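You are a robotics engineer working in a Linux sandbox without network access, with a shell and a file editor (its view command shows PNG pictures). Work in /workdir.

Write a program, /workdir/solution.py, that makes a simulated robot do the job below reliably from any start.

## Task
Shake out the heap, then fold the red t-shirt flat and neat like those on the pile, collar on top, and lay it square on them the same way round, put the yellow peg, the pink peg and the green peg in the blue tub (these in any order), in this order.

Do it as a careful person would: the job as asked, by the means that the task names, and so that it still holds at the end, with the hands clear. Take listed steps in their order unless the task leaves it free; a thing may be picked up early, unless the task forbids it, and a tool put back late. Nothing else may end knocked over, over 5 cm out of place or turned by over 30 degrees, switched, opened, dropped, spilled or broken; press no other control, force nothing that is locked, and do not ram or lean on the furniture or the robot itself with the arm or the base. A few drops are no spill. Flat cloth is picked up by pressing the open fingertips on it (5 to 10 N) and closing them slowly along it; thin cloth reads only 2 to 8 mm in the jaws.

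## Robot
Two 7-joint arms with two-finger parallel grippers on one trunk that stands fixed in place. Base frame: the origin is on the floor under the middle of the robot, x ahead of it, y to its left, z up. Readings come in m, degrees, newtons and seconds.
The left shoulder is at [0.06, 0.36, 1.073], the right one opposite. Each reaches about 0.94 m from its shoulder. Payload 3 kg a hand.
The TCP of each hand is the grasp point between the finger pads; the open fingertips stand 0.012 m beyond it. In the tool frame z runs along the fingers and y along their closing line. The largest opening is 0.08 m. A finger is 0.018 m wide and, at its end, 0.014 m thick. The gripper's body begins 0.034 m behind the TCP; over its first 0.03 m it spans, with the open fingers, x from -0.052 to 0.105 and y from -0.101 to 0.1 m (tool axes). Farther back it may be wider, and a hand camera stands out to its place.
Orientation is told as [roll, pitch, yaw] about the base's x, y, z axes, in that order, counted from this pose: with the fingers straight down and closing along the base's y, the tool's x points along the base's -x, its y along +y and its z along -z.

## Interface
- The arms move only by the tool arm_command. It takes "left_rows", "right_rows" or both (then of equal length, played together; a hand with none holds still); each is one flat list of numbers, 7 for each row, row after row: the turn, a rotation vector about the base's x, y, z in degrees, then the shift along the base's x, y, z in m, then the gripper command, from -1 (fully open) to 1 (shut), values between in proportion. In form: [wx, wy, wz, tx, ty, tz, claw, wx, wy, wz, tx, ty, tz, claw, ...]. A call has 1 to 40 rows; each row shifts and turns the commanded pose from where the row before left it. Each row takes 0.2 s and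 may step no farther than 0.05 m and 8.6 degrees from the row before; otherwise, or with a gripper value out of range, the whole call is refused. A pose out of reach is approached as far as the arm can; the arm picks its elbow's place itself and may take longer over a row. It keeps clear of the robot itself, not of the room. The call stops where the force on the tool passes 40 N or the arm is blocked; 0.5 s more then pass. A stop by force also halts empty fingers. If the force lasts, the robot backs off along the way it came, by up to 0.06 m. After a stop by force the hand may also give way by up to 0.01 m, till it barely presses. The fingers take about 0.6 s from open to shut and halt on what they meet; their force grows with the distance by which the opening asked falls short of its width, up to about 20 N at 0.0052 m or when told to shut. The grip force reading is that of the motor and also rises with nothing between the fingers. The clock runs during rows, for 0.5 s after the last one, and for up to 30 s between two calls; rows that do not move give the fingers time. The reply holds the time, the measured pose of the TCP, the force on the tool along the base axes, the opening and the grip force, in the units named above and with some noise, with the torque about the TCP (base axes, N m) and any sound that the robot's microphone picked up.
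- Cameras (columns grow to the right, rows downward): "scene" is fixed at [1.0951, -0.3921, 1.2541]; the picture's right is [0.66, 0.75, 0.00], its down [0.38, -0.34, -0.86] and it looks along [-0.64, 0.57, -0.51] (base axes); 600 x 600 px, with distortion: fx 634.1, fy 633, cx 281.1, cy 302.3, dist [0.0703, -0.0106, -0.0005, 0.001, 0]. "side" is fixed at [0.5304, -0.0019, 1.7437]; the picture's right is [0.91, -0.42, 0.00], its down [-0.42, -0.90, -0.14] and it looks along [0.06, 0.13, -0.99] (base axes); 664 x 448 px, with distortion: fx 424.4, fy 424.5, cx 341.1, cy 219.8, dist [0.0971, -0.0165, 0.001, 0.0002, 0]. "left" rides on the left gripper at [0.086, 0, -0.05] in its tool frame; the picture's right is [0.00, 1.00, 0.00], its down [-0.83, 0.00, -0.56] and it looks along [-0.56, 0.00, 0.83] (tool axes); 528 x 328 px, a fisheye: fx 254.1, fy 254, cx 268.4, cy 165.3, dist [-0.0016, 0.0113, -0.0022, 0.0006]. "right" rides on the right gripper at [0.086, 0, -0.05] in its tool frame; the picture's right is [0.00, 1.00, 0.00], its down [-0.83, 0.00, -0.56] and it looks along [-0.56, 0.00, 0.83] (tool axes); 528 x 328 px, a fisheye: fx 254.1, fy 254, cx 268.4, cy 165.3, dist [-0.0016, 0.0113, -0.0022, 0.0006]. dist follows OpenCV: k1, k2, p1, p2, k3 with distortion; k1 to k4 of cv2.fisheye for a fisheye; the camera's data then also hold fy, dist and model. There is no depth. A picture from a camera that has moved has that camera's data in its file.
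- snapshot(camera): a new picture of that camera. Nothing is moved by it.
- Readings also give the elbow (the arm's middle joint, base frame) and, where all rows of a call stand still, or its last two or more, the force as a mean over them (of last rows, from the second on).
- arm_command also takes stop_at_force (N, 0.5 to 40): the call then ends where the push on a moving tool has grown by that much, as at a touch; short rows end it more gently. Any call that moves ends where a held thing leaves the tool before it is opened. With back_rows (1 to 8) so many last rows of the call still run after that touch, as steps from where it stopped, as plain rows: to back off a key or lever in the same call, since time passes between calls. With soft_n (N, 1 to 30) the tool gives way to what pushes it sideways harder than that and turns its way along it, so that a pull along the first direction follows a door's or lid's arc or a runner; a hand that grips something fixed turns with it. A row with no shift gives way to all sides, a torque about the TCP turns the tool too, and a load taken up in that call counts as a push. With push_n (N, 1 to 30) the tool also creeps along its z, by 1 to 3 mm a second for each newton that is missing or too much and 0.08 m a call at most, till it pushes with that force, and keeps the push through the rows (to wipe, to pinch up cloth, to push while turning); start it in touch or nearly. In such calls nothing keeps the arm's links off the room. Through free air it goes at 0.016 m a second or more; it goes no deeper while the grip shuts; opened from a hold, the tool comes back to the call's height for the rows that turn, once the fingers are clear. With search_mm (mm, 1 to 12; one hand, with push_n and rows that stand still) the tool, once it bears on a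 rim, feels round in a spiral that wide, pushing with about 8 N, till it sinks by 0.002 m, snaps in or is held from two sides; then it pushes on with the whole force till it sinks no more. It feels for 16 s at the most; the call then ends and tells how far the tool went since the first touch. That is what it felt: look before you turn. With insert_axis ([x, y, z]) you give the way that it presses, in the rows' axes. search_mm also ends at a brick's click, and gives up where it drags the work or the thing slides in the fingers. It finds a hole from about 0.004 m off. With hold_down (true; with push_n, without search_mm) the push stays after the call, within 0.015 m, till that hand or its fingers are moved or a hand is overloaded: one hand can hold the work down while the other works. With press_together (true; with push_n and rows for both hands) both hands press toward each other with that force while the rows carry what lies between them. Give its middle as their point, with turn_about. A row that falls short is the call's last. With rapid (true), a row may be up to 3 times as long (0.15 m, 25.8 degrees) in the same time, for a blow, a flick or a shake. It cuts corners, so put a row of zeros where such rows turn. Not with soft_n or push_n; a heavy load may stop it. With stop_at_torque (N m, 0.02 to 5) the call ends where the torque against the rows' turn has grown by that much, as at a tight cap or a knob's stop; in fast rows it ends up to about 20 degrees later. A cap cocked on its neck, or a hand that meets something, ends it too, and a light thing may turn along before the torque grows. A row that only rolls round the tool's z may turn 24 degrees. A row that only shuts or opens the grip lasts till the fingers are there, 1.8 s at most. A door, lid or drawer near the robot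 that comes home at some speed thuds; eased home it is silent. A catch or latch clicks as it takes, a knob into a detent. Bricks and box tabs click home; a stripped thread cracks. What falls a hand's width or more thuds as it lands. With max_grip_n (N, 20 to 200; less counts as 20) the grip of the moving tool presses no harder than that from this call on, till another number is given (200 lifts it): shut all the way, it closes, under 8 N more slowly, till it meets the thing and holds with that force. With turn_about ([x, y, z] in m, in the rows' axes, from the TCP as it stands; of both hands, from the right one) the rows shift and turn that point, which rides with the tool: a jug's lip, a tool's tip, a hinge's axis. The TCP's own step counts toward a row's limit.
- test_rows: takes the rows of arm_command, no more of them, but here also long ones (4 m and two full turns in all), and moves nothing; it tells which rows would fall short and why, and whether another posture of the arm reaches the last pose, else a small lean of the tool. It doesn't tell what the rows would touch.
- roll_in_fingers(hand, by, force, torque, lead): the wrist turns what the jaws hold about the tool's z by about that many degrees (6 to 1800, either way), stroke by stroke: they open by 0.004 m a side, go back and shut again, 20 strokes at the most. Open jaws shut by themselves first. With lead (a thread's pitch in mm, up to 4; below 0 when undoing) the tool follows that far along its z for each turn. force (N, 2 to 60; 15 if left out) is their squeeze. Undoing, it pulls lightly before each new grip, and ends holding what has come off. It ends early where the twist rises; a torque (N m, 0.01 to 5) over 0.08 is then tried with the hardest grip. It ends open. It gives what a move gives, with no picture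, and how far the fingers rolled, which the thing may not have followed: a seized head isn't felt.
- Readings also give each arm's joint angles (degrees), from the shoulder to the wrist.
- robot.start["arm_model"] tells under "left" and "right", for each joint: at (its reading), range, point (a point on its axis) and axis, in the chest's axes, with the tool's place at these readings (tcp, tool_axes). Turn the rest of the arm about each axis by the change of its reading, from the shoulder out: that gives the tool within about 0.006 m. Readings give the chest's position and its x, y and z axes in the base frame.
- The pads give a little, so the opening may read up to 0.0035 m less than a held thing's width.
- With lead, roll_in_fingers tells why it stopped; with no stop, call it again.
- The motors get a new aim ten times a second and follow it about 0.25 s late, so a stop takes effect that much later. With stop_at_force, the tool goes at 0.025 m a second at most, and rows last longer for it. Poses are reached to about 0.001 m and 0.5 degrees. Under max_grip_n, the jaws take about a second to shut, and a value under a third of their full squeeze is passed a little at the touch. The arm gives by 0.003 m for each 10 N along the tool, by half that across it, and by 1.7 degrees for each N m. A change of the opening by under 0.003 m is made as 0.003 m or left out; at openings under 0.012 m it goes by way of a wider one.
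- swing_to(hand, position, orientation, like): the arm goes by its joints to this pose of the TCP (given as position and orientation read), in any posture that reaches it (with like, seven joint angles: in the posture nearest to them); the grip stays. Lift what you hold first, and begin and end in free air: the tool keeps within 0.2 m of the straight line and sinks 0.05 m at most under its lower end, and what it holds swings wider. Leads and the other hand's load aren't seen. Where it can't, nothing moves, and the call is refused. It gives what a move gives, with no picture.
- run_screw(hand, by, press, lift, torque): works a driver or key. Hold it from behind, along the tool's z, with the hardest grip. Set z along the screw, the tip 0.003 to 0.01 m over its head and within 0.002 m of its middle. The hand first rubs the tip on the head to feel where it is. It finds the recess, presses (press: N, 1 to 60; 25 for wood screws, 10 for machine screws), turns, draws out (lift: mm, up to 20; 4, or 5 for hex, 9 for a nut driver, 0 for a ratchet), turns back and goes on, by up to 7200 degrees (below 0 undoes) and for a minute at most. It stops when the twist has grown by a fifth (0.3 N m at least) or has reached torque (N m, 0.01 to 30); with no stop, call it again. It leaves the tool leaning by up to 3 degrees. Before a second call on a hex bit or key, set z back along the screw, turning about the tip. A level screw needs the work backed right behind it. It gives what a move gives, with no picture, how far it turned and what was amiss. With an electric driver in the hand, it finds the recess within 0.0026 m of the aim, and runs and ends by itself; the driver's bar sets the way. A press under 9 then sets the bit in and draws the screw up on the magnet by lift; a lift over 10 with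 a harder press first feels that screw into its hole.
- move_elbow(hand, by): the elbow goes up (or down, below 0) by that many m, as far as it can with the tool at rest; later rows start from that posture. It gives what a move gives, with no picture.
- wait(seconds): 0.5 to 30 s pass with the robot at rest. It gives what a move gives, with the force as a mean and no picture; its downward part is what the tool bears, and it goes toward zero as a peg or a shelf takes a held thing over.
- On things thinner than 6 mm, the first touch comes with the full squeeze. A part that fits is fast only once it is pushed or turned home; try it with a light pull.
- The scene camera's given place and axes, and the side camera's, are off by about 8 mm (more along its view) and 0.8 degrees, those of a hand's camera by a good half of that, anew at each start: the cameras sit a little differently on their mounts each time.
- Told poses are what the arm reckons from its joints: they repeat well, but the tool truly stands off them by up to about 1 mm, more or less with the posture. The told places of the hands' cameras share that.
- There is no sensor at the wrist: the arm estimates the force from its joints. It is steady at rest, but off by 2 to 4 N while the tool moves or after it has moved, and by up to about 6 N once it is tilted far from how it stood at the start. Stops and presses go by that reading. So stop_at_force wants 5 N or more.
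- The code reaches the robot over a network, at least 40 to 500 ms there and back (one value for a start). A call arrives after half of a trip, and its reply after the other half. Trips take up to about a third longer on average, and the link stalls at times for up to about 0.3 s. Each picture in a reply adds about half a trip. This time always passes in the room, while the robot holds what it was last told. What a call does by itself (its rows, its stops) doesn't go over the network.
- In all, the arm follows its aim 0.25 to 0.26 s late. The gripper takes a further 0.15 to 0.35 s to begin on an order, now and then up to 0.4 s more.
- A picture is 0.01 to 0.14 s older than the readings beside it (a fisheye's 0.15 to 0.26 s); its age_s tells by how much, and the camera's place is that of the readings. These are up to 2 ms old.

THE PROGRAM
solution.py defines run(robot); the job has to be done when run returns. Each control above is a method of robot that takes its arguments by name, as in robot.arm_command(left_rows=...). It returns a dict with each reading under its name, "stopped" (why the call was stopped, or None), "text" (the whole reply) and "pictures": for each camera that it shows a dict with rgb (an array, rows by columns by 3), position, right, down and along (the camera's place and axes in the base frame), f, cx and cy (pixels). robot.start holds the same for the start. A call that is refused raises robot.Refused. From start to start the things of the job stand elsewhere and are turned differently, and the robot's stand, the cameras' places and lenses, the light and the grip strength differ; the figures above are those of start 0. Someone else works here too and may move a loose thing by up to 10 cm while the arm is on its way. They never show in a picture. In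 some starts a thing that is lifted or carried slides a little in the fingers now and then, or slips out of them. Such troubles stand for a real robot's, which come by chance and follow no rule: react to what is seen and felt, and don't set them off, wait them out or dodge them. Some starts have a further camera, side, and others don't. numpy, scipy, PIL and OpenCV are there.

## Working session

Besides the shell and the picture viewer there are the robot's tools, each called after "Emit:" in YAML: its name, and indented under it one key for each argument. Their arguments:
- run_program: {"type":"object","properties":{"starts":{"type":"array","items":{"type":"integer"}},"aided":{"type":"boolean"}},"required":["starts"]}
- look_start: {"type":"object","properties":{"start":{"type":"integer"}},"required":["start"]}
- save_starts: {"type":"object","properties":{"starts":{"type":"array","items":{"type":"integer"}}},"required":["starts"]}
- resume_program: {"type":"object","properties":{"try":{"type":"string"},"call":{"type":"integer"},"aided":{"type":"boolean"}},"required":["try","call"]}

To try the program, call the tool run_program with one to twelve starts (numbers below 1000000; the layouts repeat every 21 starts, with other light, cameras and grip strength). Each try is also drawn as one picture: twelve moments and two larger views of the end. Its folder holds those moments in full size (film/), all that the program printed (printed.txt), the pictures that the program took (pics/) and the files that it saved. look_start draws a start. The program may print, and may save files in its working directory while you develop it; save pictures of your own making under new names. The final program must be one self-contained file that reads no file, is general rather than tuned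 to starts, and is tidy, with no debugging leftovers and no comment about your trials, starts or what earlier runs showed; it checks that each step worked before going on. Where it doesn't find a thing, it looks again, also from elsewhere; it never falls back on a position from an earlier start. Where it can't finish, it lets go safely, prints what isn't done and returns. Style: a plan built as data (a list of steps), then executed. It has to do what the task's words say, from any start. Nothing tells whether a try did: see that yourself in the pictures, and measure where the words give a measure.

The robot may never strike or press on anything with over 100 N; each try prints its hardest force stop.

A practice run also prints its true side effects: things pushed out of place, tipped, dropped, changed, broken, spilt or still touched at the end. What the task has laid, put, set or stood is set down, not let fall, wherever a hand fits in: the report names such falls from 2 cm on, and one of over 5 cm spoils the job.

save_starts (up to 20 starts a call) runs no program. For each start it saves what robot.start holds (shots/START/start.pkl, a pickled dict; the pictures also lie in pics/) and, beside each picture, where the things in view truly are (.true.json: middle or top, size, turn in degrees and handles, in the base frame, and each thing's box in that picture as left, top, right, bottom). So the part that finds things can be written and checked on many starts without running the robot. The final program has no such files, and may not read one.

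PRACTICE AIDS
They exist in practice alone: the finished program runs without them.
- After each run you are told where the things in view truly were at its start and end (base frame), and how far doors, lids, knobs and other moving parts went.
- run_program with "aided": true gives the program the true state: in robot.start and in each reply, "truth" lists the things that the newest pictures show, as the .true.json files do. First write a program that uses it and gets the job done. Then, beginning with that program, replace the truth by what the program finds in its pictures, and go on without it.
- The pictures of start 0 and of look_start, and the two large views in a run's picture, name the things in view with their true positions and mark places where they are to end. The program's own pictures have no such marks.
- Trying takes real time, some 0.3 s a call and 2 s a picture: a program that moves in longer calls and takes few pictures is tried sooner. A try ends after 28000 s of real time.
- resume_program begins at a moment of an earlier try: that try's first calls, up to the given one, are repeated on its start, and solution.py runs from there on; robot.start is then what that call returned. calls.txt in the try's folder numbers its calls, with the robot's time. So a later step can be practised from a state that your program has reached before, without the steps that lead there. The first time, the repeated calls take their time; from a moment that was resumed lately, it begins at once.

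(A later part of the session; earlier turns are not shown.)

Emit:
run_program:
  starts: [43,44,46,52,54,62,60,61,50,55]

```text
start 43: the program ran to its end; ended at 970 s after 371 calls; force stops 2, the hardest at 40 N; side effects: none; picture: runs/045_start43/film.png
truly, at the start (base frame, m): small red t-shirt middle [0.773, -0.041, 0.772], its own corners (two of the hem, then the upper outer ends) [[0.694, -0.046, 0.741], [0.766, -0.037, 0.741], [0.822, -0.139, 0.741], [0.718, 0.036, 0.741]], the middle of its top edge [0.857, -0.063, 0.745], 21% lying open; yellow peg middle [0.574, 0.437, 0.749], turned -91.0 degrees; peg tub top [0.632, 0.259, 0.744], turned -89.0 degrees; pink peg middle [0.634, 0.416, 0.749], turned -93.0 degrees; green peg middle [0.701, 0.436, 0.749], turned -104.0 degrees; blue tub middle [0.632, 0.259, 0.765], turned -89.0 degrees; folded green t-shirt middle [0.849, 0.23, 0.771], turned -86.0 degrees
truly, at the end (base frame, m): small red t-shirt middle [0.845, 0.242, 0.797], its own corners (two of the hem, then the upper outer ends) [[0.945, 0.273, 0.783], [0.892, 0.184, 0.791], [0.876, 0.218, 0.794], [0.895, 0.197, 0.805]], the middle of its top edge [0.958, 0.209, 0.783], 29% lying open; yellow peg middle [0.652, 0.275, 0.753], turned -52.0 degrees; peg tub top [0.632, 0.259, 0.744], turned -89.0 degrees; pink peg middle [0.622, 0.247, 0.753], turned -42.0 degrees; green peg middle [0.637, 0.262, 0.753], turned -47.0 degrees; blue tub middle [0.632, 0.259, 0.765], turned -89.0 degrees; washing basket middle [0.779, -0.447, 0.785], turned -5.0 degrees
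Setback at 'spread the shirt out': the shirt does not lie as this step needs
Setback at 'shake out the heap': stopped in row 6 (right hand): the force on the tool passed its limit at 40 N (the readings are from after the stop); the commanded pose is now the measured one
Setback at 'spread the shirt out': the shirt does not lie as this step needs
Done.

start 44: the program ran to its end; ended at 720 s after 303 calls; force stops 2, the hardest at 40 N; side effects: none; picture: runs/045_start44/film.png
truly, at the start (base frame, m): small red t-shirt middle [0.767, -0.109, 0.772], its own corners (two of the hem, then the upper outer ends) [[0.846, -0.105, 0.741], [0.774, -0.114, 0.741], [0.718, -0.011, 0.741], [0.822, -0.186, 0.741]], the middle of its top edge [0.683, -0.087, 0.745], 20% lying open; yellow peg middle [0.584, 0.412, 0.749], turned -92.0 degrees; peg tub top [0.608, 0.218, 0.744], turned -97.0 degrees; pink peg middle [0.635, 0.358, 0.749], turned -83.0 degrees; green peg middle [0.687, 0.375, 0.749], turned -92.0 degrees; blue tub middle [0.608, 0.218, 0.765], turned -97.0 degrees; folded green t-shirt middle [0.873, 0.237, 0.771], turned -108.0 degrees; folded blue t-shirt middle [0.874, 0.238, 0.75], turned -110.0 degrees
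truly, at the end (base frame, m): small red t-shirt middle [0.857, 0.227, 0.796], its own corners (two of the hem, then the upper outer ends) [[0.931, 0.237, 0.783], [0.888, 0.165, 0.785], [0.914, 0.223, 0.789], [0.921, 0.17, 0.801]], the middle of its top edge [0.972, 0.169, 0.779], 29% lying open; yellow peg middle [0.624, 0.227, 0.753], turned -72.0 degrees; peg tub top [0.608, 0.218, 0.744], turned -97.0 degrees; pink peg middle [0.588, 0.21, 0.753], turned -61.0 degrees; green peg middle [0.605, 0.221, 0.753], turned -66.0 degrees; blue tub middle [0.608, 0.218, 0.765], turned -97.0 degrees; washing basket middle [0.721, -0.519, 0.785], turned -4.0 degrees
Setback at 'spread the shirt out': the shirt does not lie as this step needs
Done.

start 46: the program ran to its end; ended at 929 s after 386 calls; force stops 0; side effects: none; picture: runs/045_start46/film.png
truly, at the start (base frame, m): small red t-shirt middle [0.773, -0.041, 0.772], its own corners (two of the hem, then the upper outer ends) [[0.694, -0.046, 0.741], [0.766, -0.037, 0.741], [0.822, -0.139, 0.741], [0.718, 0.036, 0.741]], the middle of its top edge [0.857, -0.063, 0.745], 21% lying open; yellow peg middle [0.564, 0.46, 0.749], turned -70.0 degrees; peg tub top [0.62, 0.277, 0.744], turned -76.0 degrees; pink peg middle [0.629, 0.464, 0.749], turned -107.0 degrees; green peg middle [0.702, 0.442, 0.749], turned -91.0 degrees; blue tub middle [0.62, 0.277, 0.765], turned -76.0 degrees
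truly, at the end (base frame, m): small red t-shirt middle [0.86, 0.27, 0.796], its own corners (two of the hem, then the upper outer ends) [[0.922, 0.287, 0.787], [0.892, 0.225, 0.786], [0.912, 0.278, 0.782], [0.92, 0.22, 0.803]], the middle of its top edge [0.99, 0.258, 0.773], 29% lying open; yellow peg middle [0.64, 0.294, 0.753], turned -59.0 degrees; peg tub top [0.62, 0.277, 0.744], turned -76.0 degrees; pink peg middle [0.605, 0.266, 0.753], turned -47.0 degrees; green peg middle [0.619, 0.282, 0.753], turned -55.0 degrees; blue tub middle [0.62, 0.277, 0.765], turned -76.0 degrees; washing basket middle [0.804, -0.445, 0.785], turned 0.0 degrees
Setback at 'bring the pile within reach': the shirt does not lie as this step needs
Done.

start 52: the program ran to its end; ended at 481 s after 213 calls; force stops 0; side effects: none; picture: runs/045_start52/film.png
truly, at the start (base frame, m): small red t-shirt middle [0.773, 0.009, 0.772], its own corners (two of the hem, then the upper outer ends) [[0.694, 0.004, 0.741], [0.766, 0.013, 0.741], [0.822, -0.089, 0.741], [0.718, 0.086, 0.741]], the middle of its top edge [0.857, -0.013, 0.745], 21% lying open; yellow peg middle [0.57, 0.49, 0.749], turned -90.0 degrees; peg tub top [0.642, 0.324, 0.744], turned -57.0 degrees; pink peg middle [0.627, 0.47, 0.749], turned -91.0 degrees; green peg middle [0.683, 0.474, 0.749], turned -94.0 degrees; blue tub middle [0.642, 0.324, 0.765], turned -57.0 degrees
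truly, at the end (base frame, m): small red t-shirt middle [0.865, 0.328, 0.795], its own corners (two of the hem, then the upper outer ends) [[0.941, 0.34, 0.783], [0.915, 0.283, 0.786], [0.934, 0.311, 0.783], [0.917, 0.276, 0.796]], the middle of its top edge [0.983, 0.301, 0.774], 30% lying open; yellow peg middle [0.642, 0.344, 0.753], turned -27.0 degrees; peg tub top [0.64, 0.326, 0.744], turned -56.0 degrees; pink peg middle [0.619, 0.313, 0.753], turned -41.0 degrees; green peg middle [0.636, 0.325, 0.762], turned -35.0 degrees; blue tub middle [0.64, 0.326, 0.765], turned -56.0 degrees; washing basket middle [0.794, -0.364, 0.785], turned 12.0 degrees
Done.

start 54: the program ran to its end; ended at 1535 s after 555 calls; force stops 3, the hardest at 40 N; side effects: none; picture: runs/045_start54/film.png
truly, at the start (base frame, m): small red t-shirt middle [0.767, -0.109, 0.772], its own corners (two of the hem, then the upper outer ends) [[0.846, -0.105, 0.741], [0.774, -0.114, 0.741], [0.718, -0.011, 0.741], [0.822, -0.186, 0.741]], the middle of its top edge [0.683, -0.087, 0.745], 20% lying open; yellow peg middle [0.57, 0.39, 0.749], turned -90.0 degrees; peg tub top [0.605, 0.23, 0.744], turned -87.0 degrees; pink peg middle [0.629, 0.399, 0.749], turned -69.0 degrees; green peg middle [0.706, 0.404, 0.749], turned -97.0 degrees; blue tub middle [0.605, 0.23, 0.765], turned -87.0 degrees
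truly, at the end (base frame, m): small red t-shirt middle [0.837, 0.2, 0.795], its own corners (two of the hem, then the upper outer ends) [[0.923, 0.222, 0.788], [0.913, 0.172, 0.786], [0.879, 0.227, 0.791], [0.894, 0.149, 0.797]], the middle of its top edge [0.96, 0.189, 0.784], 29% lying open; yellow peg middle [0.616, 0.245, 0.753], turned -42.0 degrees; peg tub top [0.605, 0.23, 0.744], turned -87.0 degrees; pink peg middle [0.585, 0.219, 0.753], turned -54.0 degrees; green peg middle [0.601, 0.229, 0.762], turned -53.0 degrees; blue tub middle [0.605, 0.23, 0.765], turned -87.0 degrees; washing basket middle [0.763, -0.479, 0.785], turned -2.0 degrees
Setback at 'fold its sides under': stopped in row 4 (right hand): the held thing left the tool; the commanded pose is now the measured one
Setback at 'spread the shirt out': the shirt does not lie as this step needs
Setback at 'spread the shirt out': the shirt does not lie as this step needs
The green peg needs another go: no hand fits round the peg
Done.

start 62: the program ran to its end; ended at 924 s after 413 calls; force stops 1, the hardest at 40 N; side effects: none; picture: runs/045_start62/film.png
truly, at the start (base frame, m): small red t-shirt middle [0.77, -0.087, 0.775], its own corners (two of the hem, then the upper outer ends) [[0.777, -0.044, 0.741], [0.797, -0.094, 0.742], [0.779, -0.203, 0.741], [0.712, -0.048, 0.741]], the middle of its top edge [0.769, -0.117, 0.797], 18% lying open; yellow peg middle [0.552, 0.438, 0.749], turned -94.0 degrees; peg tub top [0.609, 0.218, 0.744], turned -97.0 degrees; pink peg middle [0.636, 0.446, 0.749], turned 86.0 degrees; green peg middle [0.697, 0.41, 0.749], turned -88.0 degrees; blue tub middle [0.609, 0.218, 0.765], turned -97.0 degrees
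truly, at the end (base frame, m): small red t-shirt middle [0.843, 0.245, 0.796], its own corners (two of the hem, then the upper outer ends) [[0.928, 0.283, 0.786], [0.896, 0.199, 0.788], [0.876, 0.252, 0.788], [0.892, 0.184, 0.803]], the middle of its top edge [0.965, 0.208, 0.776], 29% lying open; yellow peg middle [0.624, 0.235, 0.753], turned -41.0 degrees; peg tub top [0.609, 0.218, 0.744], turned -97.0 degrees; pink peg middle [0.593, 0.206, 0.753], turned 125.0 degrees; green peg middle [0.613, 0.217, 0.761], turned -36.0 degrees; blue tub middle [0.609, 0.218, 0.765], turned -97.0 degrees; washing basket middle [0.761, -0.491, 0.785], turned -1.0 degrees
Setback at 'lay the shirt on the pile': both hands can't get at the fold
Setback at 'lay the shirt on the pile': both hands can't get at the fold
Setback at 'lay the shirt on the pile': both hands can't get at the fold
Done.

start 60: the program ran to its end; ended at 533 s after 260 calls; force stops 2, the hardest at 40 N; side effects: none; picture: runs/045_start60/film.png
truly, at the start (base frame, m): small red t-shirt middle [0.77, -0.113, 0.775], its own corners (two of the hem, then the upper outer ends) [[0.763, -0.157, 0.741], [0.743, -0.107, 0.742], [0.76, 0.003, 0.741], [0.828, -0.153, 0.741]], the middle of its top edge [0.771, -0.083, 0.796], 18% lying open; yellow peg middle [0.552, 0.373, 0.749], turned 74.0 degrees; peg tub top [0.616, 0.188, 0.744], turned -75.0 degrees; pink peg middle [0.614, 0.4, 0.749], turned -77.0 degrees; green peg middle [0.682, 0.353, 0.749], turned -86.0 degrees; blue tub middle [0.616, 0.188, 0.765], turned -75.0 degrees
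truly, at the end (base frame, m): small red t-shirt middle [0.88, 0.274, 0.795], its own corners (two of the hem, then the upper outer ends) [[0.966, 0.299, 0.783], [0.924, 0.221, 0.786], [0.926, 0.285, 0.794], [0.939, 0.226, 0.797]], the middle of its top edge [0.997, 0.224, 0.768], 29% lying open; yellow peg middle [0.628, 0.19, 0.753], turned 102.0 degrees; peg tub top [0.616, 0.188, 0.744], turned -75.0 degrees; pink peg middle [0.591, 0.183, 0.753], turned -75.0 degrees; green peg middle [0.61, 0.191, 0.753], turned -79.0 degrees; blue tub middle [0.616, 0.188, 0.765], turned -75.0 degrees; washing basket middle [0.733, -0.472, 0.785], turned -3.0 degrees
The green peg needs another go: no hand fits round the peg
The green peg needs another go: no hand fits round the peg
The green peg needs another go: no hand fits round the peg
Done.

start 61: the program ran to its end; ended at 1303 s after 530 calls; force stops 3, the hardest at 40 N; side effects: none; picture: runs/045_start61/film.png
truly, at the start (base frame, m): small red t-shirt middle [0.767, -0.01, 0.772], its own corners (two of the hem, then the upper outer ends) [[0.846, -0.005, 0.741], [0.774, -0.014, 0.741], [0.718, 0.089, 0.741], [0.822, -0.086, 0.741]], the middle of its top edge [0.683, 0.013, 0.745], 20% lying open; yellow peg middle [0.58, 0.504, 0.749], turned -101.0 degrees; peg tub top [0.645, 0.342, 0.744], turned -96.0 degrees; pink peg middle [0.63, 0.505, 0.749], turned -95.0 degrees; green peg middle [0.687, 0.482, 0.749], turned -74.0 degrees; blue tub middle [0.645, 0.342, 0.765], turned -96.0 degrees
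truly, at the end (base frame, m): small red t-shirt middle [0.64, -0.126, 0.755], its own corners (two of the hem, then the upper outer ends) [[0.723, -0.009, 0.754], [0.717, -0.157, 0.743], [0.687, -0.092, 0.753], [0.671, -0.181, 0.769]], the middle of its top edge [0.757, -0.133, 0.742], 28% lying open; yellow peg middle [0.58, 0.504, 0.749], turned -101.0 degrees; peg tub top [0.645, 0.342, 0.744], turned -96.0 degrees; pink peg middle [0.63, 0.505, 0.749], turned -95.0 degrees; green peg middle [0.687, 0.482, 0.749], turned -74.0 degrees; blue tub middle [0.645, 0.342, 0.765], turned -96.0 degrees; washing basket middle [0.797, -0.401, 0.785], turned 8.0 degrees
Setback at 'bring the pile within reach': the shirt does not lie as this step needs
Setback at 'lay the shirt on the pile': the shirt does not lie as this step needs
Setback at 'shake out the heap': the shirt does not hang open
Setback at 'bring the pile within reach': the shirt does not lie as this step needs
Not done: bring the pile within reach; lay the shirt on the pile; slide the pile back to its place; put the yellow peg in the tub; put the pink peg in the tub; put the green peg in the tub

start 50: the program ran to its end; ended at 555 s after 237 calls; force stops 2, the hardest at 40 N; side effects: child tee is still touched; picture: runs/045_start50/film.png
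truly, at the start (base frame, m): small red t-shirt middle [0.77, -0.013, 0.775], its own corners (two of the hem, then the upper outer ends) [[0.763, -0.057, 0.741], [0.743, -0.007, 0.742], [0.76, 0.103, 0.741], [0.828, -0.053, 0.741]], the middle of its top edge [0.771, 0.017, 0.796], 18% lying open; yellow peg middle [0.57, 0.49, 0.749], turned -93.0 degrees; peg tub top [0.626, 0.324, 0.744], turned -85.0 degrees; pink peg middle [0.633, 0.49, 0.749], turned -107.0 degrees; green peg middle [0.709, 0.501, 0.749], turned -59.0 degrees; blue tub middle [0.626, 0.324, 0.765], turned -85.0 degrees
truly, at the end (base frame, m): small red t-shirt middle [0.576, -0.377, 0.895], its own corners (two of the hem, then the upper outer ends) [[0.67, -0.263, 0.743], [0.538, -0.33, 0.744], [0.52, -0.444, 0.936], [0.576, -0.445, 0.808]], the middle of its top edge [0.582, -0.449, 1.071], 16% lying open; yellow peg middle [0.57, 0.49, 0.749], turned -93.0 degrees; peg tub top [0.626, 0.324, 0.744], turned -85.0 degrees; pink peg middle [0.633, 0.49, 0.749], turned -107.0 degrees; green peg middle [0.709, 0.501, 0.749], turned -59.0 degrees; blue tub middle [0.626, 0.324, 0.765], turned -85.0 degrees; washing basket middle [0.727, -0.413, 0.785], turned 3.0 degrees
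Setback at 'bring the pile within reach': the shirt does not lie as this step needs
Setback at 'shake out the heap': the left hand has no cloth
Setback at 'shake out the heap': the right hand can't get at the shirt
Setback at 'shake out the heap': the right hand can't get at the shirt
Not done: shake out the heap; lay a shoulder of the shirt bare; spread the shirt out; smooth it with its chest up; fold its sides under; fold it in half; bring the pile within reach; lay the shirt on the pile; slide the pile back to its place; put the yellow peg in the tub; put the pink peg in the tub; put the green peg in the tub

start 55: the program ran to its end; ended at 495 s after 211 calls; force stops 0; side effects: none; picture: runs/045_start55/film.png
truly, at the start (base frame, m): small red t-shirt middle [0.77, -0.013, 0.775], its own corners (two of the hem, then the upper outer ends) [[0.763, -0.057, 0.741], [0.743, -0.007, 0.742], [0.761, 0.102, 0.741], [0.828, -0.053, 0.741]], the middle of its top edge [0.771, 0.016, 0.796], 18% lying open; yellow peg middle [0.577, 0.486, 0.749], turned -77.0 degrees; peg tub top [0.611, 0.286, 0.744], turned -83.0 degrees; pink peg middle [0.642, 0.46, 0.749], turned -92.0 degrees; green peg middle [0.703, 0.45, 0.749], turned -101.0 degrees; blue tub middle [0.611, 0.286, 0.765], turned -83.0 degrees
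truly, at the end (base frame, m): small red t-shirt middle [0.877, 0.391, 0.795], its own corners (two of the hem, then the upper outer ends) [[0.941, 0.43, 0.789], [0.918, 0.312, 0.796], [0.931, 0.411, 0.782], [0.932, 0.346, 0.797]], the middle of its top edge [1.009, 0.383, 0.772], 31% lying open; yellow peg middle [0.633, 0.291, 0.753], turned -89.0 degrees; peg tub top [0.611, 0.286, 0.744], turned -83.0 degrees; pink peg middle [0.587, 0.287, 0.753], turned -81.0 degrees; green peg middle [0.608, 0.297, 0.753], turned -83.0 degrees; blue tub middle [0.611, 0.286, 0.765], turned -83.0 degrees; washing basket middle [0.816, -0.424, 0.785], turned 1.0 degrees
Done.
```

```bash
cd /workdir; K=0.62 python3 dev/chain.py 045; for s in 43 44 46 52 54 62 60 61 50 55; do echo == $s; grep -h "EDGES\|SETBACK\|^OUT\|^SHAPE" runs/045_start$s/log.txt | uniq | cut -c1-130; done
```

```text
== 43
SETBACK spread the shirt out the shirt does not lie as this step needs
SETBACK shake out the heap stopped in row 6 (right hand): the force on the tool passed its limit at 40 N (the readings are from af
SETBACK spread the shirt out the shirt does not lie as this step needs
SHAPE [ 0.682 -0.078] 64.72228240966797 [0.433 0.185] fill 0.875 print [0.002 0.012] 0.0031
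SHAPE [ 0.664 -0.145] 0.0 [0.22  0.198] fill 0.879 print [-0.006  0.002] 0.0029
OUT [0.012 0.004 0.004]
SHAPE [ 0.664 -0.145] 0.0 [0.22  0.198] fill 0.882 print [-0.006  0.002] 0.0029
OUT [0.01  0.004 0.004]
SHAPE [ 0.664 -0.145] 0.0 [0.22  0.198] fill 0.882 print [-0.006  0.002] 0.0029
OUT [0.01  0.004 0.004]
SHAPE [0.766 0.053] -10.407707214355469 [0.216 0.203] fill 0.857 print [0.006 0.013] 0.0032
OUT [0.006 0.006 0.009]
EDGES [-0.006  0.002 -0.007  0.013]
== 44
SETBACK spread the shirt out the shirt does not lie as this step needs
SHAPE [ 0.67  -0.127] 65.29756927490234 [0.429 0.171] fill 0.899 print [ 0.014 -0.006] 0.0034
SHAPE [ 0.65  -0.224] -1.2188644409179688 [0.235 0.18 ] fill 0.914 print [ 0.003 -0.   ] 0.0032
OUT [0.003 0.005 0.002]
SHAPE [ 0.65  -0.224] -1.2453689575195312 [0.235 0.181] fill 0.911 print [0.003 0.   ] 0.0032
OUT [0.004 0.004 0.002]
SHAPE [ 0.65  -0.224] -1.2453689575195312 [0.235 0.181] fill 0.911 print [0.003 0.   ] 0.0032
OUT [0.004 0.004 0.002]
SHAPE [0.774 0.071] -18.434951782226562 [0.235 0.199] fill 0.862 print [0.017 0.002] 0.0042
OUT [0.007 0.005 0.012]
EDGES [-0.     0.004  0.004  0.005]
== 46
SHAPE [ 0.69  -0.079] 63.78861999511719 [0.423 0.159] fill 0.9 print [0.007 0.013] 0.003
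SHAPE [ 0.669 -0.171] 0.0 [0.238 0.198] fill 0.854 print [-0.003  0.019] 0.0025
OUT [0.002 0.003 0.016]
SETBACK bring the pile within reach the shirt does not lie as this step needs
SHAPE [ 0.669 -0.171] 0.0 [0.238 0.202] fill 0.849 print [-0.002  0.019] 0.0026
OUT [0.004 0.004 0.018]
SHAPE [ 0.669 -0.171] 90.0 [0.21  0.242] fill 0.857 print [-0.046  0.023] 0.0027
SHAPE [ 0.678 -0.073] 65.55604553222656 [0.414 0.157] fill 0.871 print [0.011 0.001] 0.0032
SHAPE [ 0.665 -0.168] 0.0 [0.238 0.168] fill 0.909 print [0.009 0.002] 0.0026
OUT [0.004 0.004 0.004]
SHAPE [ 0.665 -0.168] 0.0 [0.238 0.172] fill 0.897 print [0.009 0.002] 0.0026
OUT [0.008 0.004 0.006]
SHAPE [ 0.665 -0.168] 0.0 [0.238 0.172] fill 0.897 print [0.009 0.002] 0.0026
OUT [0.008 0.004 0.006]
SHAPE [0.764 0.07 ] -18.69898223876953 [0.229 0.185] fill 0.871 print [0.022 0.01 ] 0.0036
OUT [0.003 0.005 0.009]
EDGES [-0.004 -0.006  0.002  0.001]
== 52
SHAPE [0.679 0.005] 63.43495178222656 [0.425 0.166] fill 0.91 print [0.01  0.005] 0.0031
SHAPE [ 0.659 -0.116] -1.1017074584960938 [0.231 0.186] fill 0.927 print [0.005 0.007] 0.003
OUT [0.003 0.003 0.005]
SHAPE [ 0.66  -0.115] -2.1211013793945312 [0.231 0.19 ] fill 0.914 print [0.005 0.007] 0.0029
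OUT [0.005 0.003 0.007]
SHAPE [ 0.66  -0.115] -2.1211013793945312 [0.231 0.19 ] fill 0.914 print [0.005 0.007] 0.0029
OUT [0.005 0.003 0.007]
SHAPE [0.766 0.09 ] -16.53484344482422 [0.219 0.196] fill 0.88 print [0.014 0.009] 0.0036
OUT [0.004 0.004 0.01 ]
EDGES [-0.001 -0.003 -0.008  0.01 ]
== 54
SETBACK fold its sides under stopped in row 4 (right hand): the held thing left the tool; the commanded pose is now the measured o
SETBACK spread the shirt out the shirt does not lie as this step needs
SHAPE [ 0.688 -0.118] 64.96021270751953 [0.437 0.163] fill 0.911 print [0.01  0.006] 0.0033
SHAPE [ 0.659 -0.194] 0.0 [0.23  0.188] fill 0.911 print [-0.002 -0.001] 0.0026
OUT [0.006 0.003 0.   ]
SHAPE [ 0.659 -0.194] 0.0 [0.23  0.192] fill 0.895 print [-0.002 -0.   ] 0.0026
OUT [0.008 0.004 0.002]
SHAPE [ 0.659 -0.194] 0.0 [0.23  0.192] fill 0.895 print [-0.002 -0.   ] 0.0026
OUT [0.008 0.004 0.002]
SHAPE [0.775 0.083] -19.50244903564453 [0.232 0.194] fill 0.889 print [0.011 0.004] 0.0042
OUT [0.008 0.005 0.006]
EDGES [-0.001 -0.001  0.004  0.006]
== 62
SHAPE [ 0.676 -0.106] 65.77225494384766 [0.441 0.168] fill 0.884 print [ 0.01  -0.009] 0.0032
SHAPE [ 0.655 -0.218] 0.0 [0.222 0.18 ] fill 0.881 print [-0.008 -0.008] 0.0027
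OUT [0.007 0.002 0.   ]
SHAPE [ 0.655 -0.219] 0.0 [0.222 0.182] fill 0.875 print [-0.008 -0.007] 0.0027
OUT [0.006 0.002 0.004]
SHAPE [ 0.655 -0.219] 0.0 [0.222 0.182] fill 0.875 print [-0.008 -0.007] 0.0027
OUT [0.006 0.002 0.004]
SETBACK lay the shirt on the pile both hands can't get at the fold
SHAPE [ 0.655 -0.219] 0.0 [0.222 0.182] fill 0.873 print [-0.008 -0.007] 0.0027
OUT [0.008 0.002 0.002]
SHAPE [ 0.655 -0.219] 0.0 [0.222 0.182] fill 0.873 print [-0.008 -0.007] 0.0027
OUT [0.008 0.002 0.002]
SHAPE [ 0.655 -0.219] 0.0 [0.222 0.182] fill 0.873 print [-0.008 -0.007] 0.0027
OUT [0.008 0.002 0.002]
SETBACK lay the shirt on the pile both hands can't get at the fold
SHAPE [ 0.655 -0.219] 0.0 [0.222 0.182] fill 0.872 print [-0.008 -0.007] 0.0027
OUT [0.008 0.002 0.002]
SHAPE [ 0.655 -0.219] 0.0 [0.222 0.182] fill 0.872 print [-0.008 -0.007] 0.0027
OUT [0.008 0.002 0.002]
SHAPE [ 0.655 -0.218] 0.0 [0.222 0.184] fill 0.862 print [-0.007 -0.009] 0.0027
OUT [0.009 0.002 0.003]
SHAPE [ 0.655 -0.218] 0.0 [0.222 0.184] fill 0.862 print [-0.007 -0.009] 0.0027
OUT [0.009 0.002 0.003]
SETBACK lay the shirt on the pile both hands can't get at the fold
SHAPE [ 0.651 -0.222] 93.81407499313354 [0.197 0.224] fill 0.836 print [-0.073  0.025] 0.0025
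SHAPE [ 0.683 -0.118] 63.59322738647461 [0.43  0.169] fill 0.927 print [ 0.012 -0.001] 0.0031
SHAPE [ 0.656 -0.202] 2.602562189102173 [0.238 0.184] fill 0.897 print [ 0.002 -0.009] 0.0029
OUT [0.006 0.002 0.005]
SHAPE [ 0.657 -0.203] 0.0 [0.238 0.186] fill 0.892 print [ 0.002 -0.008] 0.0028
OUT [0.008 0.002 0.006]
SHAPE [ 0.657 -0.203] 0.0 [0.238 0.186] fill 0.892 print [ 0.002 -0.008] 0.0028
OUT [0.008 0.002 0.006]
SHAPE [0.776 0.082] -19.133644104003906 [0.232 0.189] fill 0.919 print [ 0.017 -0.004] 0.0042
OUT [0.002 0.003 0.004]
EDGES [ 0.004  0.001  0.001 -0.   ]
== 60
SHAPE [ 0.707 -0.093] 63.43495178222656 [0.439 0.179] fill 0.894 print [0.001 0.001] 0.0033
SHAPE [ 0.658 -0.176] 1.1691392660140991 [0.233 0.198] fill 0.877 print [-0.    -0.001] 0.0028
OUT [0.007 0.003 0.013]
SHAPE [ 0.657 -0.175] 1.1691392660140991 [0.231 0.199] fill 0.882 print [ 0.001 -0.001] 0.0029
OUT [0.007 0.003 0.014]
SHAPE [ 0.657 -0.175] 1.1691392660140991 [0.231 0.199] fill 0.882 print [ 0.001 -0.001] 0.0029
OUT [0.007 0.003 0.014]
SHAPE [0.78  0.015] 0.8303154110908508 [0.238 0.196] fill 0.833 print [ 0.017 -0.004] 0.004
OUT [0.005 0.005 0.011]
EDGES [ 0.016  0.009 -0.004  0.001]
== 61
SHAPE [0.677 0.001] 64.69862365722656 [0.441 0.176] fill 0.905 print [ 0.012 -0.007] 0.0031
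SHAPE [ 0.649 -0.119] 0.0 [0.222 0.194] fill 0.873 print [-0.003 -0.016] 0.0029
OUT [0.018 0.003 0.004]
SETBACK bring the pile within reach the shirt does not lie as this step needs
SHAPE [ 0.649 -0.12 ] 0.0 [0.222 0.192] fill 0.883 print [-0.003 -0.016] 0.0029
OUT [0.014 0.003 0.004]
SHAPE [ 0.649 -0.12 ] 0.0 [0.222 0.192] fill 0.883 print [-0.003 -0.016] 0.0029
OUT [0.014 0.003 0.004]
SHAPE [ 0.649 -0.12 ] 0.0 [0.222 0.196] fill 0.864 print [-0.003 -0.015] 0.0029
OUT [0.018 0.002 0.004]
SETBACK lay the shirt on the pile the shirt does not lie as this step needs
SHAPE [ 0.65 -0.12] 1.9091525077819824 [0.223 0.195] fill 0.869 print [-0.004 -0.015] 0.0029
OUT [0.016 0.002 0.008]
SHAPE [ 0.65 -0.12] 1.9091525077819824 [0.223 0.195] fill 0.869 print [-0.004 -0.015] 0.0029
OUT [0.016 0.002 0.008]
SHAPE [ 0.65  -0.118] 90.0 [0.2   0.228] fill 0.884 print [-0.09   0.024] 0.0027
SETBACK shake out the heap the shirt does not hang open
SHAPE [0.682 0.002] 62.91645431518555 [0.451 0.167] fill 0.897 print [0.015 0.004] 0.0028
SHAPE [ 0.653 -0.118] -1.1691436767578125 [0.221 0.214] fill 0.833 print [-0.005 -0.01 ] 0.0032
SETBACK bring the pile within reach the shirt does not lie as this step needs
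== 50
SHAPE [ 0.685 -0.023] 64.98310089111328 [0.444 0.167] fill 0.895 print [ 0.005 -0.001] 0.0026
SHAPE [ 0.665 -0.11 ] 1.2453643083572388 [0.227 0.196] fill 0.858 print [-0.009 -0.016] 0.0025
OUT [0.016 0.002 0.005]
SETBACK bring the pile within reach the shirt does not lie as this step needs
SHAPE [ 0.665 -0.111] 1.2453643083572388 [0.227 0.195] fill 0.855 print [-0.009 -0.015] 0.0025
OUT [0.016 0.003 0.005]
SHAPE [ 0.664 -0.109] 91.21887516975403 [0.194 0.23 ] fill 0.853 print [-0.087  0.03 ] 0.0022
SETBACK shake out the heap the left hand has no cloth
SETBACK shake out the heap the right hand can't get at the shirt
== 55
SHAPE [ 0.682 -0.052] 64.07154846191406 [0.426 0.166] fill 0.909 print [0.013 0.005] 0.0035
SHAPE [ 0.664 -0.144] -0.8303146362304688 [0.239 0.181] fill 0.895 print [0.008 0.006] 0.0032
OUT [0.005 0.003 0.008]
SHAPE [ 0.663 -0.145] -0.8550949096679688 [0.239 0.179] fill 0.904 print [0.008 0.007] 0.0033
OUT [0.003 0.003 0.009]
SHAPE [ 0.663 -0.145] -0.8550949096679688 [0.239 0.179] fill 0.904 print [0.008 0.007] 0.0033
OUT [0.003 0.003 0.009]
SHAPE [0.761 0.104] -18.06047821044922 [0.231 0.19 ] fill 0.891 print [0.026 0.008] 0.0038
OUT [0.003 0.004 0.009]
EDGES [-0.004  0.003  0.006 -0.   ]
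```

```bash
cd /workdir && wc -l src/*.py && cat src/a_head.py src/b_arms.py
```

```text
   79 src/a_head.py
  178 src/b_arms.py
  211 src/c_view.py
   96 src/d_pattern.py
  159 src/e_station.py
  474 src/f_cloth.py
  268 src/g_pile.py
  153 src/h_pegs.py
   61 src/z_plan.py
 1679 total
"""Shake out a t-shirt, fold it, lay it on the pile, and put three pegs in a tub.

All places are in the table's frame: the base frame turned about z, so that x
runs from the near edge into the table and y along that edge to the left.
A pose is [x, y, z, yaw, lean_x, lean_y] in m and degrees: yaw is the heading in
which the hand's camera faces, and the fingers lean from straight down towards
(lean_x, lean_y).
"""
import collections
import contextlib
import functools
import itertools

import cv2
import numpy as np
from scipy import ndimage, optimize
from scipy.spatial.transform import Rotation

HANDS = ("left", "right")
OTHER = {"left": "right", "right": "left"}
SIDE = {"left": 1, "right": -1}
UP = np.array([0.0, 0.0, 1.0])
FINGERS_DOWN = np.diag([-1.0, 1.0, -1.0])
FULL_GAP = 0.08
TIP = 0.012                      # the fingertips stand this far beyond the TCP


class Trouble(Exception):
    """A step did not work out."""


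# ------------------------------------------------------------------ geometry

def heading(v):
    v = np.asarray(v)
    return np.degrees(np.arctan2(v[..., 1], v[..., 0]))


def towards(angle):
    return np.stack([np.cos(np.radians(angle)), np.sin(np.radians(angle))], axis=-1)


def dot(a, b):
    return (a * b).sum(axis=-1, keepdims=True)


def unit(v):
    v = np.asarray(v, float)
    return v / np.sqrt(np.maximum(dot(v, v), 1e-18))


def wrap(angle, about=0.0, period=360.0):
    return (angle - about + period / 2) % period - period / 2 + about


def turn(angle):
    c, s = towards(angle)
    return np.array([[c, -s, 0.0], [s, c, 0.0], [0.0, 0.0, 1.0]])


def pose(xy, z, yaw, lean=(0.0, 0.0)):
    p = np.empty(np.shape(xy)[:-1] + (6,))
    p[..., :2], p[..., 2], p[..., 3], p[..., 4:] = xy, z, yaw, lean
    return p


def shifted(p, dx=0.0, dy=0.0, dz=0.0):
    return p + np.array([dx, dy, dz, 0.0, 0.0, 0.0])


def at_height(p, z):
    return shifted(p, dz=z - p[2])


def tool_axes(p):
    poses = np.reshape(p, (-1, 6))
    lean = Rotation.from_rotvec(poses[:, [5, 4, 3]] * (1, -1, 0), degrees=True)
    yaw = Rotation.from_rotvec(poses[:, [5, 4, 3]] * (0, 0, 1), degrees=True)
    return ((lean * yaw).as_matrix() @ FINGERS_DOWN).reshape(np.shape(p)[:-1] + (3, 3))

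# ---------------------------------------------------------------------- arms

UPPER_ARM, FOREARM, WRIST_TO_TCP, WRIST_OFFSET = 0.3266, 0.3928, 0.207, 0.088
FOREARM_KINK = np.radians(12.1)
ARM_RADIUS, ARM_MARGIN = 0.065, 0.035
STIFFNESS = 1800                 # N/m, of a hand that presses on folded cloth
STRETCH = 0.708                  # shoulder to wrist, a little short of straight
YAW_RANGE = (-95.0, 185.0)       # of the right hand against its arm; the left is mirrored
# Balls (x, y, z, radius in tool axes) that cover the hand, and the corners of its underside.
HAND_BALLS = np.array([[0, y, -0.07, 0.04] for y in (-0.07, 0, 0.07)]
                      + [[0.086, 0, -0.06, 0.03], [-0.035, 0, -0.06, 0.025], [0, 0, -0.01, 0.025]]
                      + [[0, 0, z, 0.06] for z in (-0.14, -0.2, -0.25)])
UNDERSIDE = np.array([[x, y, -0.034] for x in (-0.03, 0.03) for y in (-0.1, -0.05, 0.05, 0.1)]
                     + [[x, y, -0.034] for x in (-0.052, 0.068, 0.105) for y in (-0.025, 0.025)])


class Arms:
    """Both arms: what they can reach, and moves along lists of poses."""

    def __init__(self, robot):
        self.robot = robot
        self.last = robot.start
        self.frame = 0.0
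        self.gap = {h: FULL_GAP if self.last[h + "_finger_gap"] > 0.02 else 0.0 for h in HANDS}

    # -- model

    def shoulder(self, hand):
        return turn(-self.frame) @ np.array([0.06, 0.36 * SIDE[hand], 1.073])

    def bearing(self, hand, xy):
        return heading(np.asarray(xy)[..., :2] - self.shoulder(hand)[:2])

    def limb(self, hand, p):
        """Elbow and wrist at these poses, with the elbow up, and the reach to spare."""
        shoulder, z = self.shoulder(hand), tool_axes(p)[..., 2]
        flange = p[..., :3] - WRIST_TO_TCP * z
        forearm = flange - shoulder
        for _ in range(3):
            wrist = flange - WRIST_OFFSET * unit(forearm - z * dot(forearm, z))
            span = wrist - shoulder
            out, needed = unit(span * (1 - UP)), np.sqrt(dot(span, span))
            length = np.minimum(needed, UPPER_ARM + FOREARM - 1e-3)
            rise = np.arctan2(span[..., 2:], dot(span, out)) + np.arccos(np.clip(
                (UPPER_ARM ** 2 + length ** 2 - FOREARM ** 2) / (2 * UPPER_ARM * length), -1, 1))
            elbow = shoulder + UPPER_ARM * (out * np.cos(rise) + UP * np.sin(rise))
            slope = np.arctan2((wrist - elbow)[..., 2:], dot(wrist - elbow, out)) - FOREARM_KINK
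            bent = out * np.cos(slope) + UP * np.sin(slope)
            forearm = np.where(dot(bent, z) > 0.95, forearm, bent)
        return elbow, wrist, STRETCH - needed[..., 0]

    def reaches(self, hand, p, spare=0.0):
        twist = -SIDE[hand] * (p[..., 3] - self.bearing(hand, p))
        return (twist > YAW_RANGE[0] - 0.1) & (twist < YAW_RANGE[1] + 0.1) & (self.limb(hand, p)[2] >= spare)

    def balls(self, hand, p):
        """Balls that cover the hand and, in the last six, the forearm."""
        elbow, wrist, _ = self.limb(hand, p)
        arm = [[*(wrist + (elbow - wrist) * t), ARM_RADIUS] for t in np.linspace(0, 1, 6)]
        centres = p[:3] + HAND_BALLS[:, :3] @ tool_axes(p).T
        return np.vstack([np.column_stack([centres, HAND_BALLS[:, 3]]), arm])

    def room_between(self, poses):
        """How much nearer the arms could come before the robot holds them apart."""
        a, b = (self.balls(h, poses[h]) for h in HANDS)
        a[-6:, 3] += ARM_MARGIN
        b[-6:, 3] += ARM_MARGIN
        return (np.linalg.norm(a[:, None, :3] - b[:, :3], axis=2) - a[:, None, 3] - b[:, 3]).min()

    def leaning(self, hand, xy, z, yaw, least=0.0, besides=(0.0, 0.0), out=None):
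        """The pose that reaches this place with the least lean outward (or to the heading out)."""
        leans = np.arange(least, 71.0, 2.5)[:, None] * towards(self.bearing(hand, xy) if out is None else out)
        poses = pose(np.broadcast_to(xy, leans.shape), z, yaw, leans + besides)
        spare = self.limb(hand, poses)[2]
        return poses[np.minimum(spare, 0.0).argmax()]

    def unwound(self, hand, xy, yaw):
        """The same heading, counted from the middle of the wrist's range."""
        return wrap(yaw, self.bearing(hand, xy) - SIDE[hand] * np.mean(YAW_RANGE))

    def yaw_within_range(self, hand, xy, yaw):
        bearing = self.bearing(hand, xy)
        return bearing - SIDE[hand] * np.clip(-SIDE[hand] * (yaw - bearing), *YAW_RANGE)

    # -- readings

    def pose(self, hand):
        back = turn(-self.frame)
        xyz = back @ self.last[hand + "_position"]
        tilt = back @ Rotation.from_euler("xyz", self.last[hand + "_orientation"], degrees=True).as_matrix()
        z = -tilt[:, 2]
        lean = unit(z[:2]) * np.degrees(np.arccos(np.clip(-z[2], -1, 1)))
        upright = Rotation.from_rotvec([-lean[1], lean[0], 0.0], degrees=True).as_matrix() @ tilt
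        return pose(xyz[:2], xyz[2], self.unwound(hand, xyz, heading(upright[:, 0])), lean)

    def opening(self, hand):
        return self.last[hand + "_finger_gap"]

    # -- moves

    def _send(self, rows, **options):
        self.last = self.robot.arm_command(
            **{h + "_rows": [float(x) for x in np.ravel(r)] for h, r in rows.items()}, **options)
        return self.last["stopped"]

    def move(self, ways, speed=0.22, gaps=None, rest=0, **options):
        """Move the hands together through their lists of poses (speed in m/s).

        gaps gives the openings to take on the way. Returns whether a touch that was
        asked for ended the move; any other stop, or falling short, is a Trouble.
        """
        ways = {h: [self.pose(h), *np.atleast_2d(w)] for h, w in ways.items()}
        legs = len(next(iter(ways.values()))) - 1
        speeds = np.broadcast_to(speed, legs)
        most_turn = 24.0 if options.get("rapid") else 8.0
        paths = {h: [w[0]] for h, w in ways.items()}
        for i in range(legs):
            steps = [w[i + 1] - w[i] for w in ways.values()]
            count = max(1, *(int(np.ceil(max(np.linalg.norm(s[:3]) / (speeds[i] * 0.2),
                                             (abs(s[3]) + np.hypot(s[4], s[5])) / most_turn) - 1e-6))
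                             for s in steps))
            for h, w in ways.items():
                paths[h] += [w[i] + (w[i + 1] - w[i]) * (k + 1) / count for k in range(count)]
        self.gap.update(gaps or {})
        rows, forth = {}, turn(self.frame)
        for h, path in paths.items():
            path += [path[-1]] * rest
            rows[h] = [[*forth @ Rotation.from_matrix(tool_axes(b) @ tool_axes(a).T).as_rotvec(degrees=True),
                        *forth @ (b[:3] - a[:3]), 1 - 2 * self.gap[h] / FULL_GAP]
                       for a, b in zip(path, path[1:])]
        for first in range(0, len(next(iter(rows.values()))), 40):
            stopped = self._send({h: r[first:first + 40] for h, r in rows.items()}, **options)
            if stopped and "as much as was asked" in stopped:
                return True
            if stopped:
                raise Trouble(stopped)
        for h, w in ways.items():
            if "push_n" not in options and np.linalg.norm(self.pose(h)[:3] - w[-1][:3]) > 0.02:
                raise Trouble(f"the {h} hand fell short of {w[-1].round(3)} at {self.pose(h).round(3)}")
        if not options:
            self.raise_elbows(ways)
        return False

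    def raise_elbows(self, hands):
        """Bring back an elbow that has swung out, once the arms have room."""
        poses = {h: self.pose(h) for h in HANDS}
        for h in hands:
            off = self.limb(h, poses[h])[0] - turn(-self.frame) @ self.last[h + "_elbow"]
            if np.linalg.norm(off) > 0.09 and off[2] > 0.015 and self.room_between(poses) > 0.06:
                note('ELBOW', h, off, self.last[h + '_joint angles'])  #dev
                self.last = self.robot.move_elbow(hand=h, by=float(off[2]))

    def feel(self, hand, p, speed=0.012):
        """Go gently towards a pose till something is touched; returns how much of the way is left."""
        self.move({hand: p}, speed=speed, stop_at_force=6)
        return np.linalg.norm(self.pose(hand)[:3] - p[:3])

    def bear_down(self, hand, force):
        """Lower the hand on to what is just under it, till it presses with this force."""
        self.feel(hand, shifted(self.pose(hand), dz=-0.03))
        for _ in range(6):
            missing = force - self.last[hand + "_force"][2]
            if missing < 2:
                break
            self.move({hand: shifted(self.pose(hand), dz=-missing / STIFFNESS)}, speed=0.01, rest=2)

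    def jaws(self, gaps, wait_rows=0, **options):
        """Set the openings with the hands at rest, after wait_rows rows as they are."""
        rows = {h: [[0] * 6 + [1 - 2 * g / FULL_GAP] for g in [self.gap[h]] * wait_rows + [gap]]
                for h, gap in gaps.items()}
        self.gap.update(gaps)
        return self._send(rows, **options)

    def shake(self, hands, strokes=3, depth=0.11):
        self.move({h: [shifted(self.pose(h), dz=dz) for dz in (-depth, 0.0) * strokes] for h in hands},
                  speed=0.7, rest=2, rapid=True)
```

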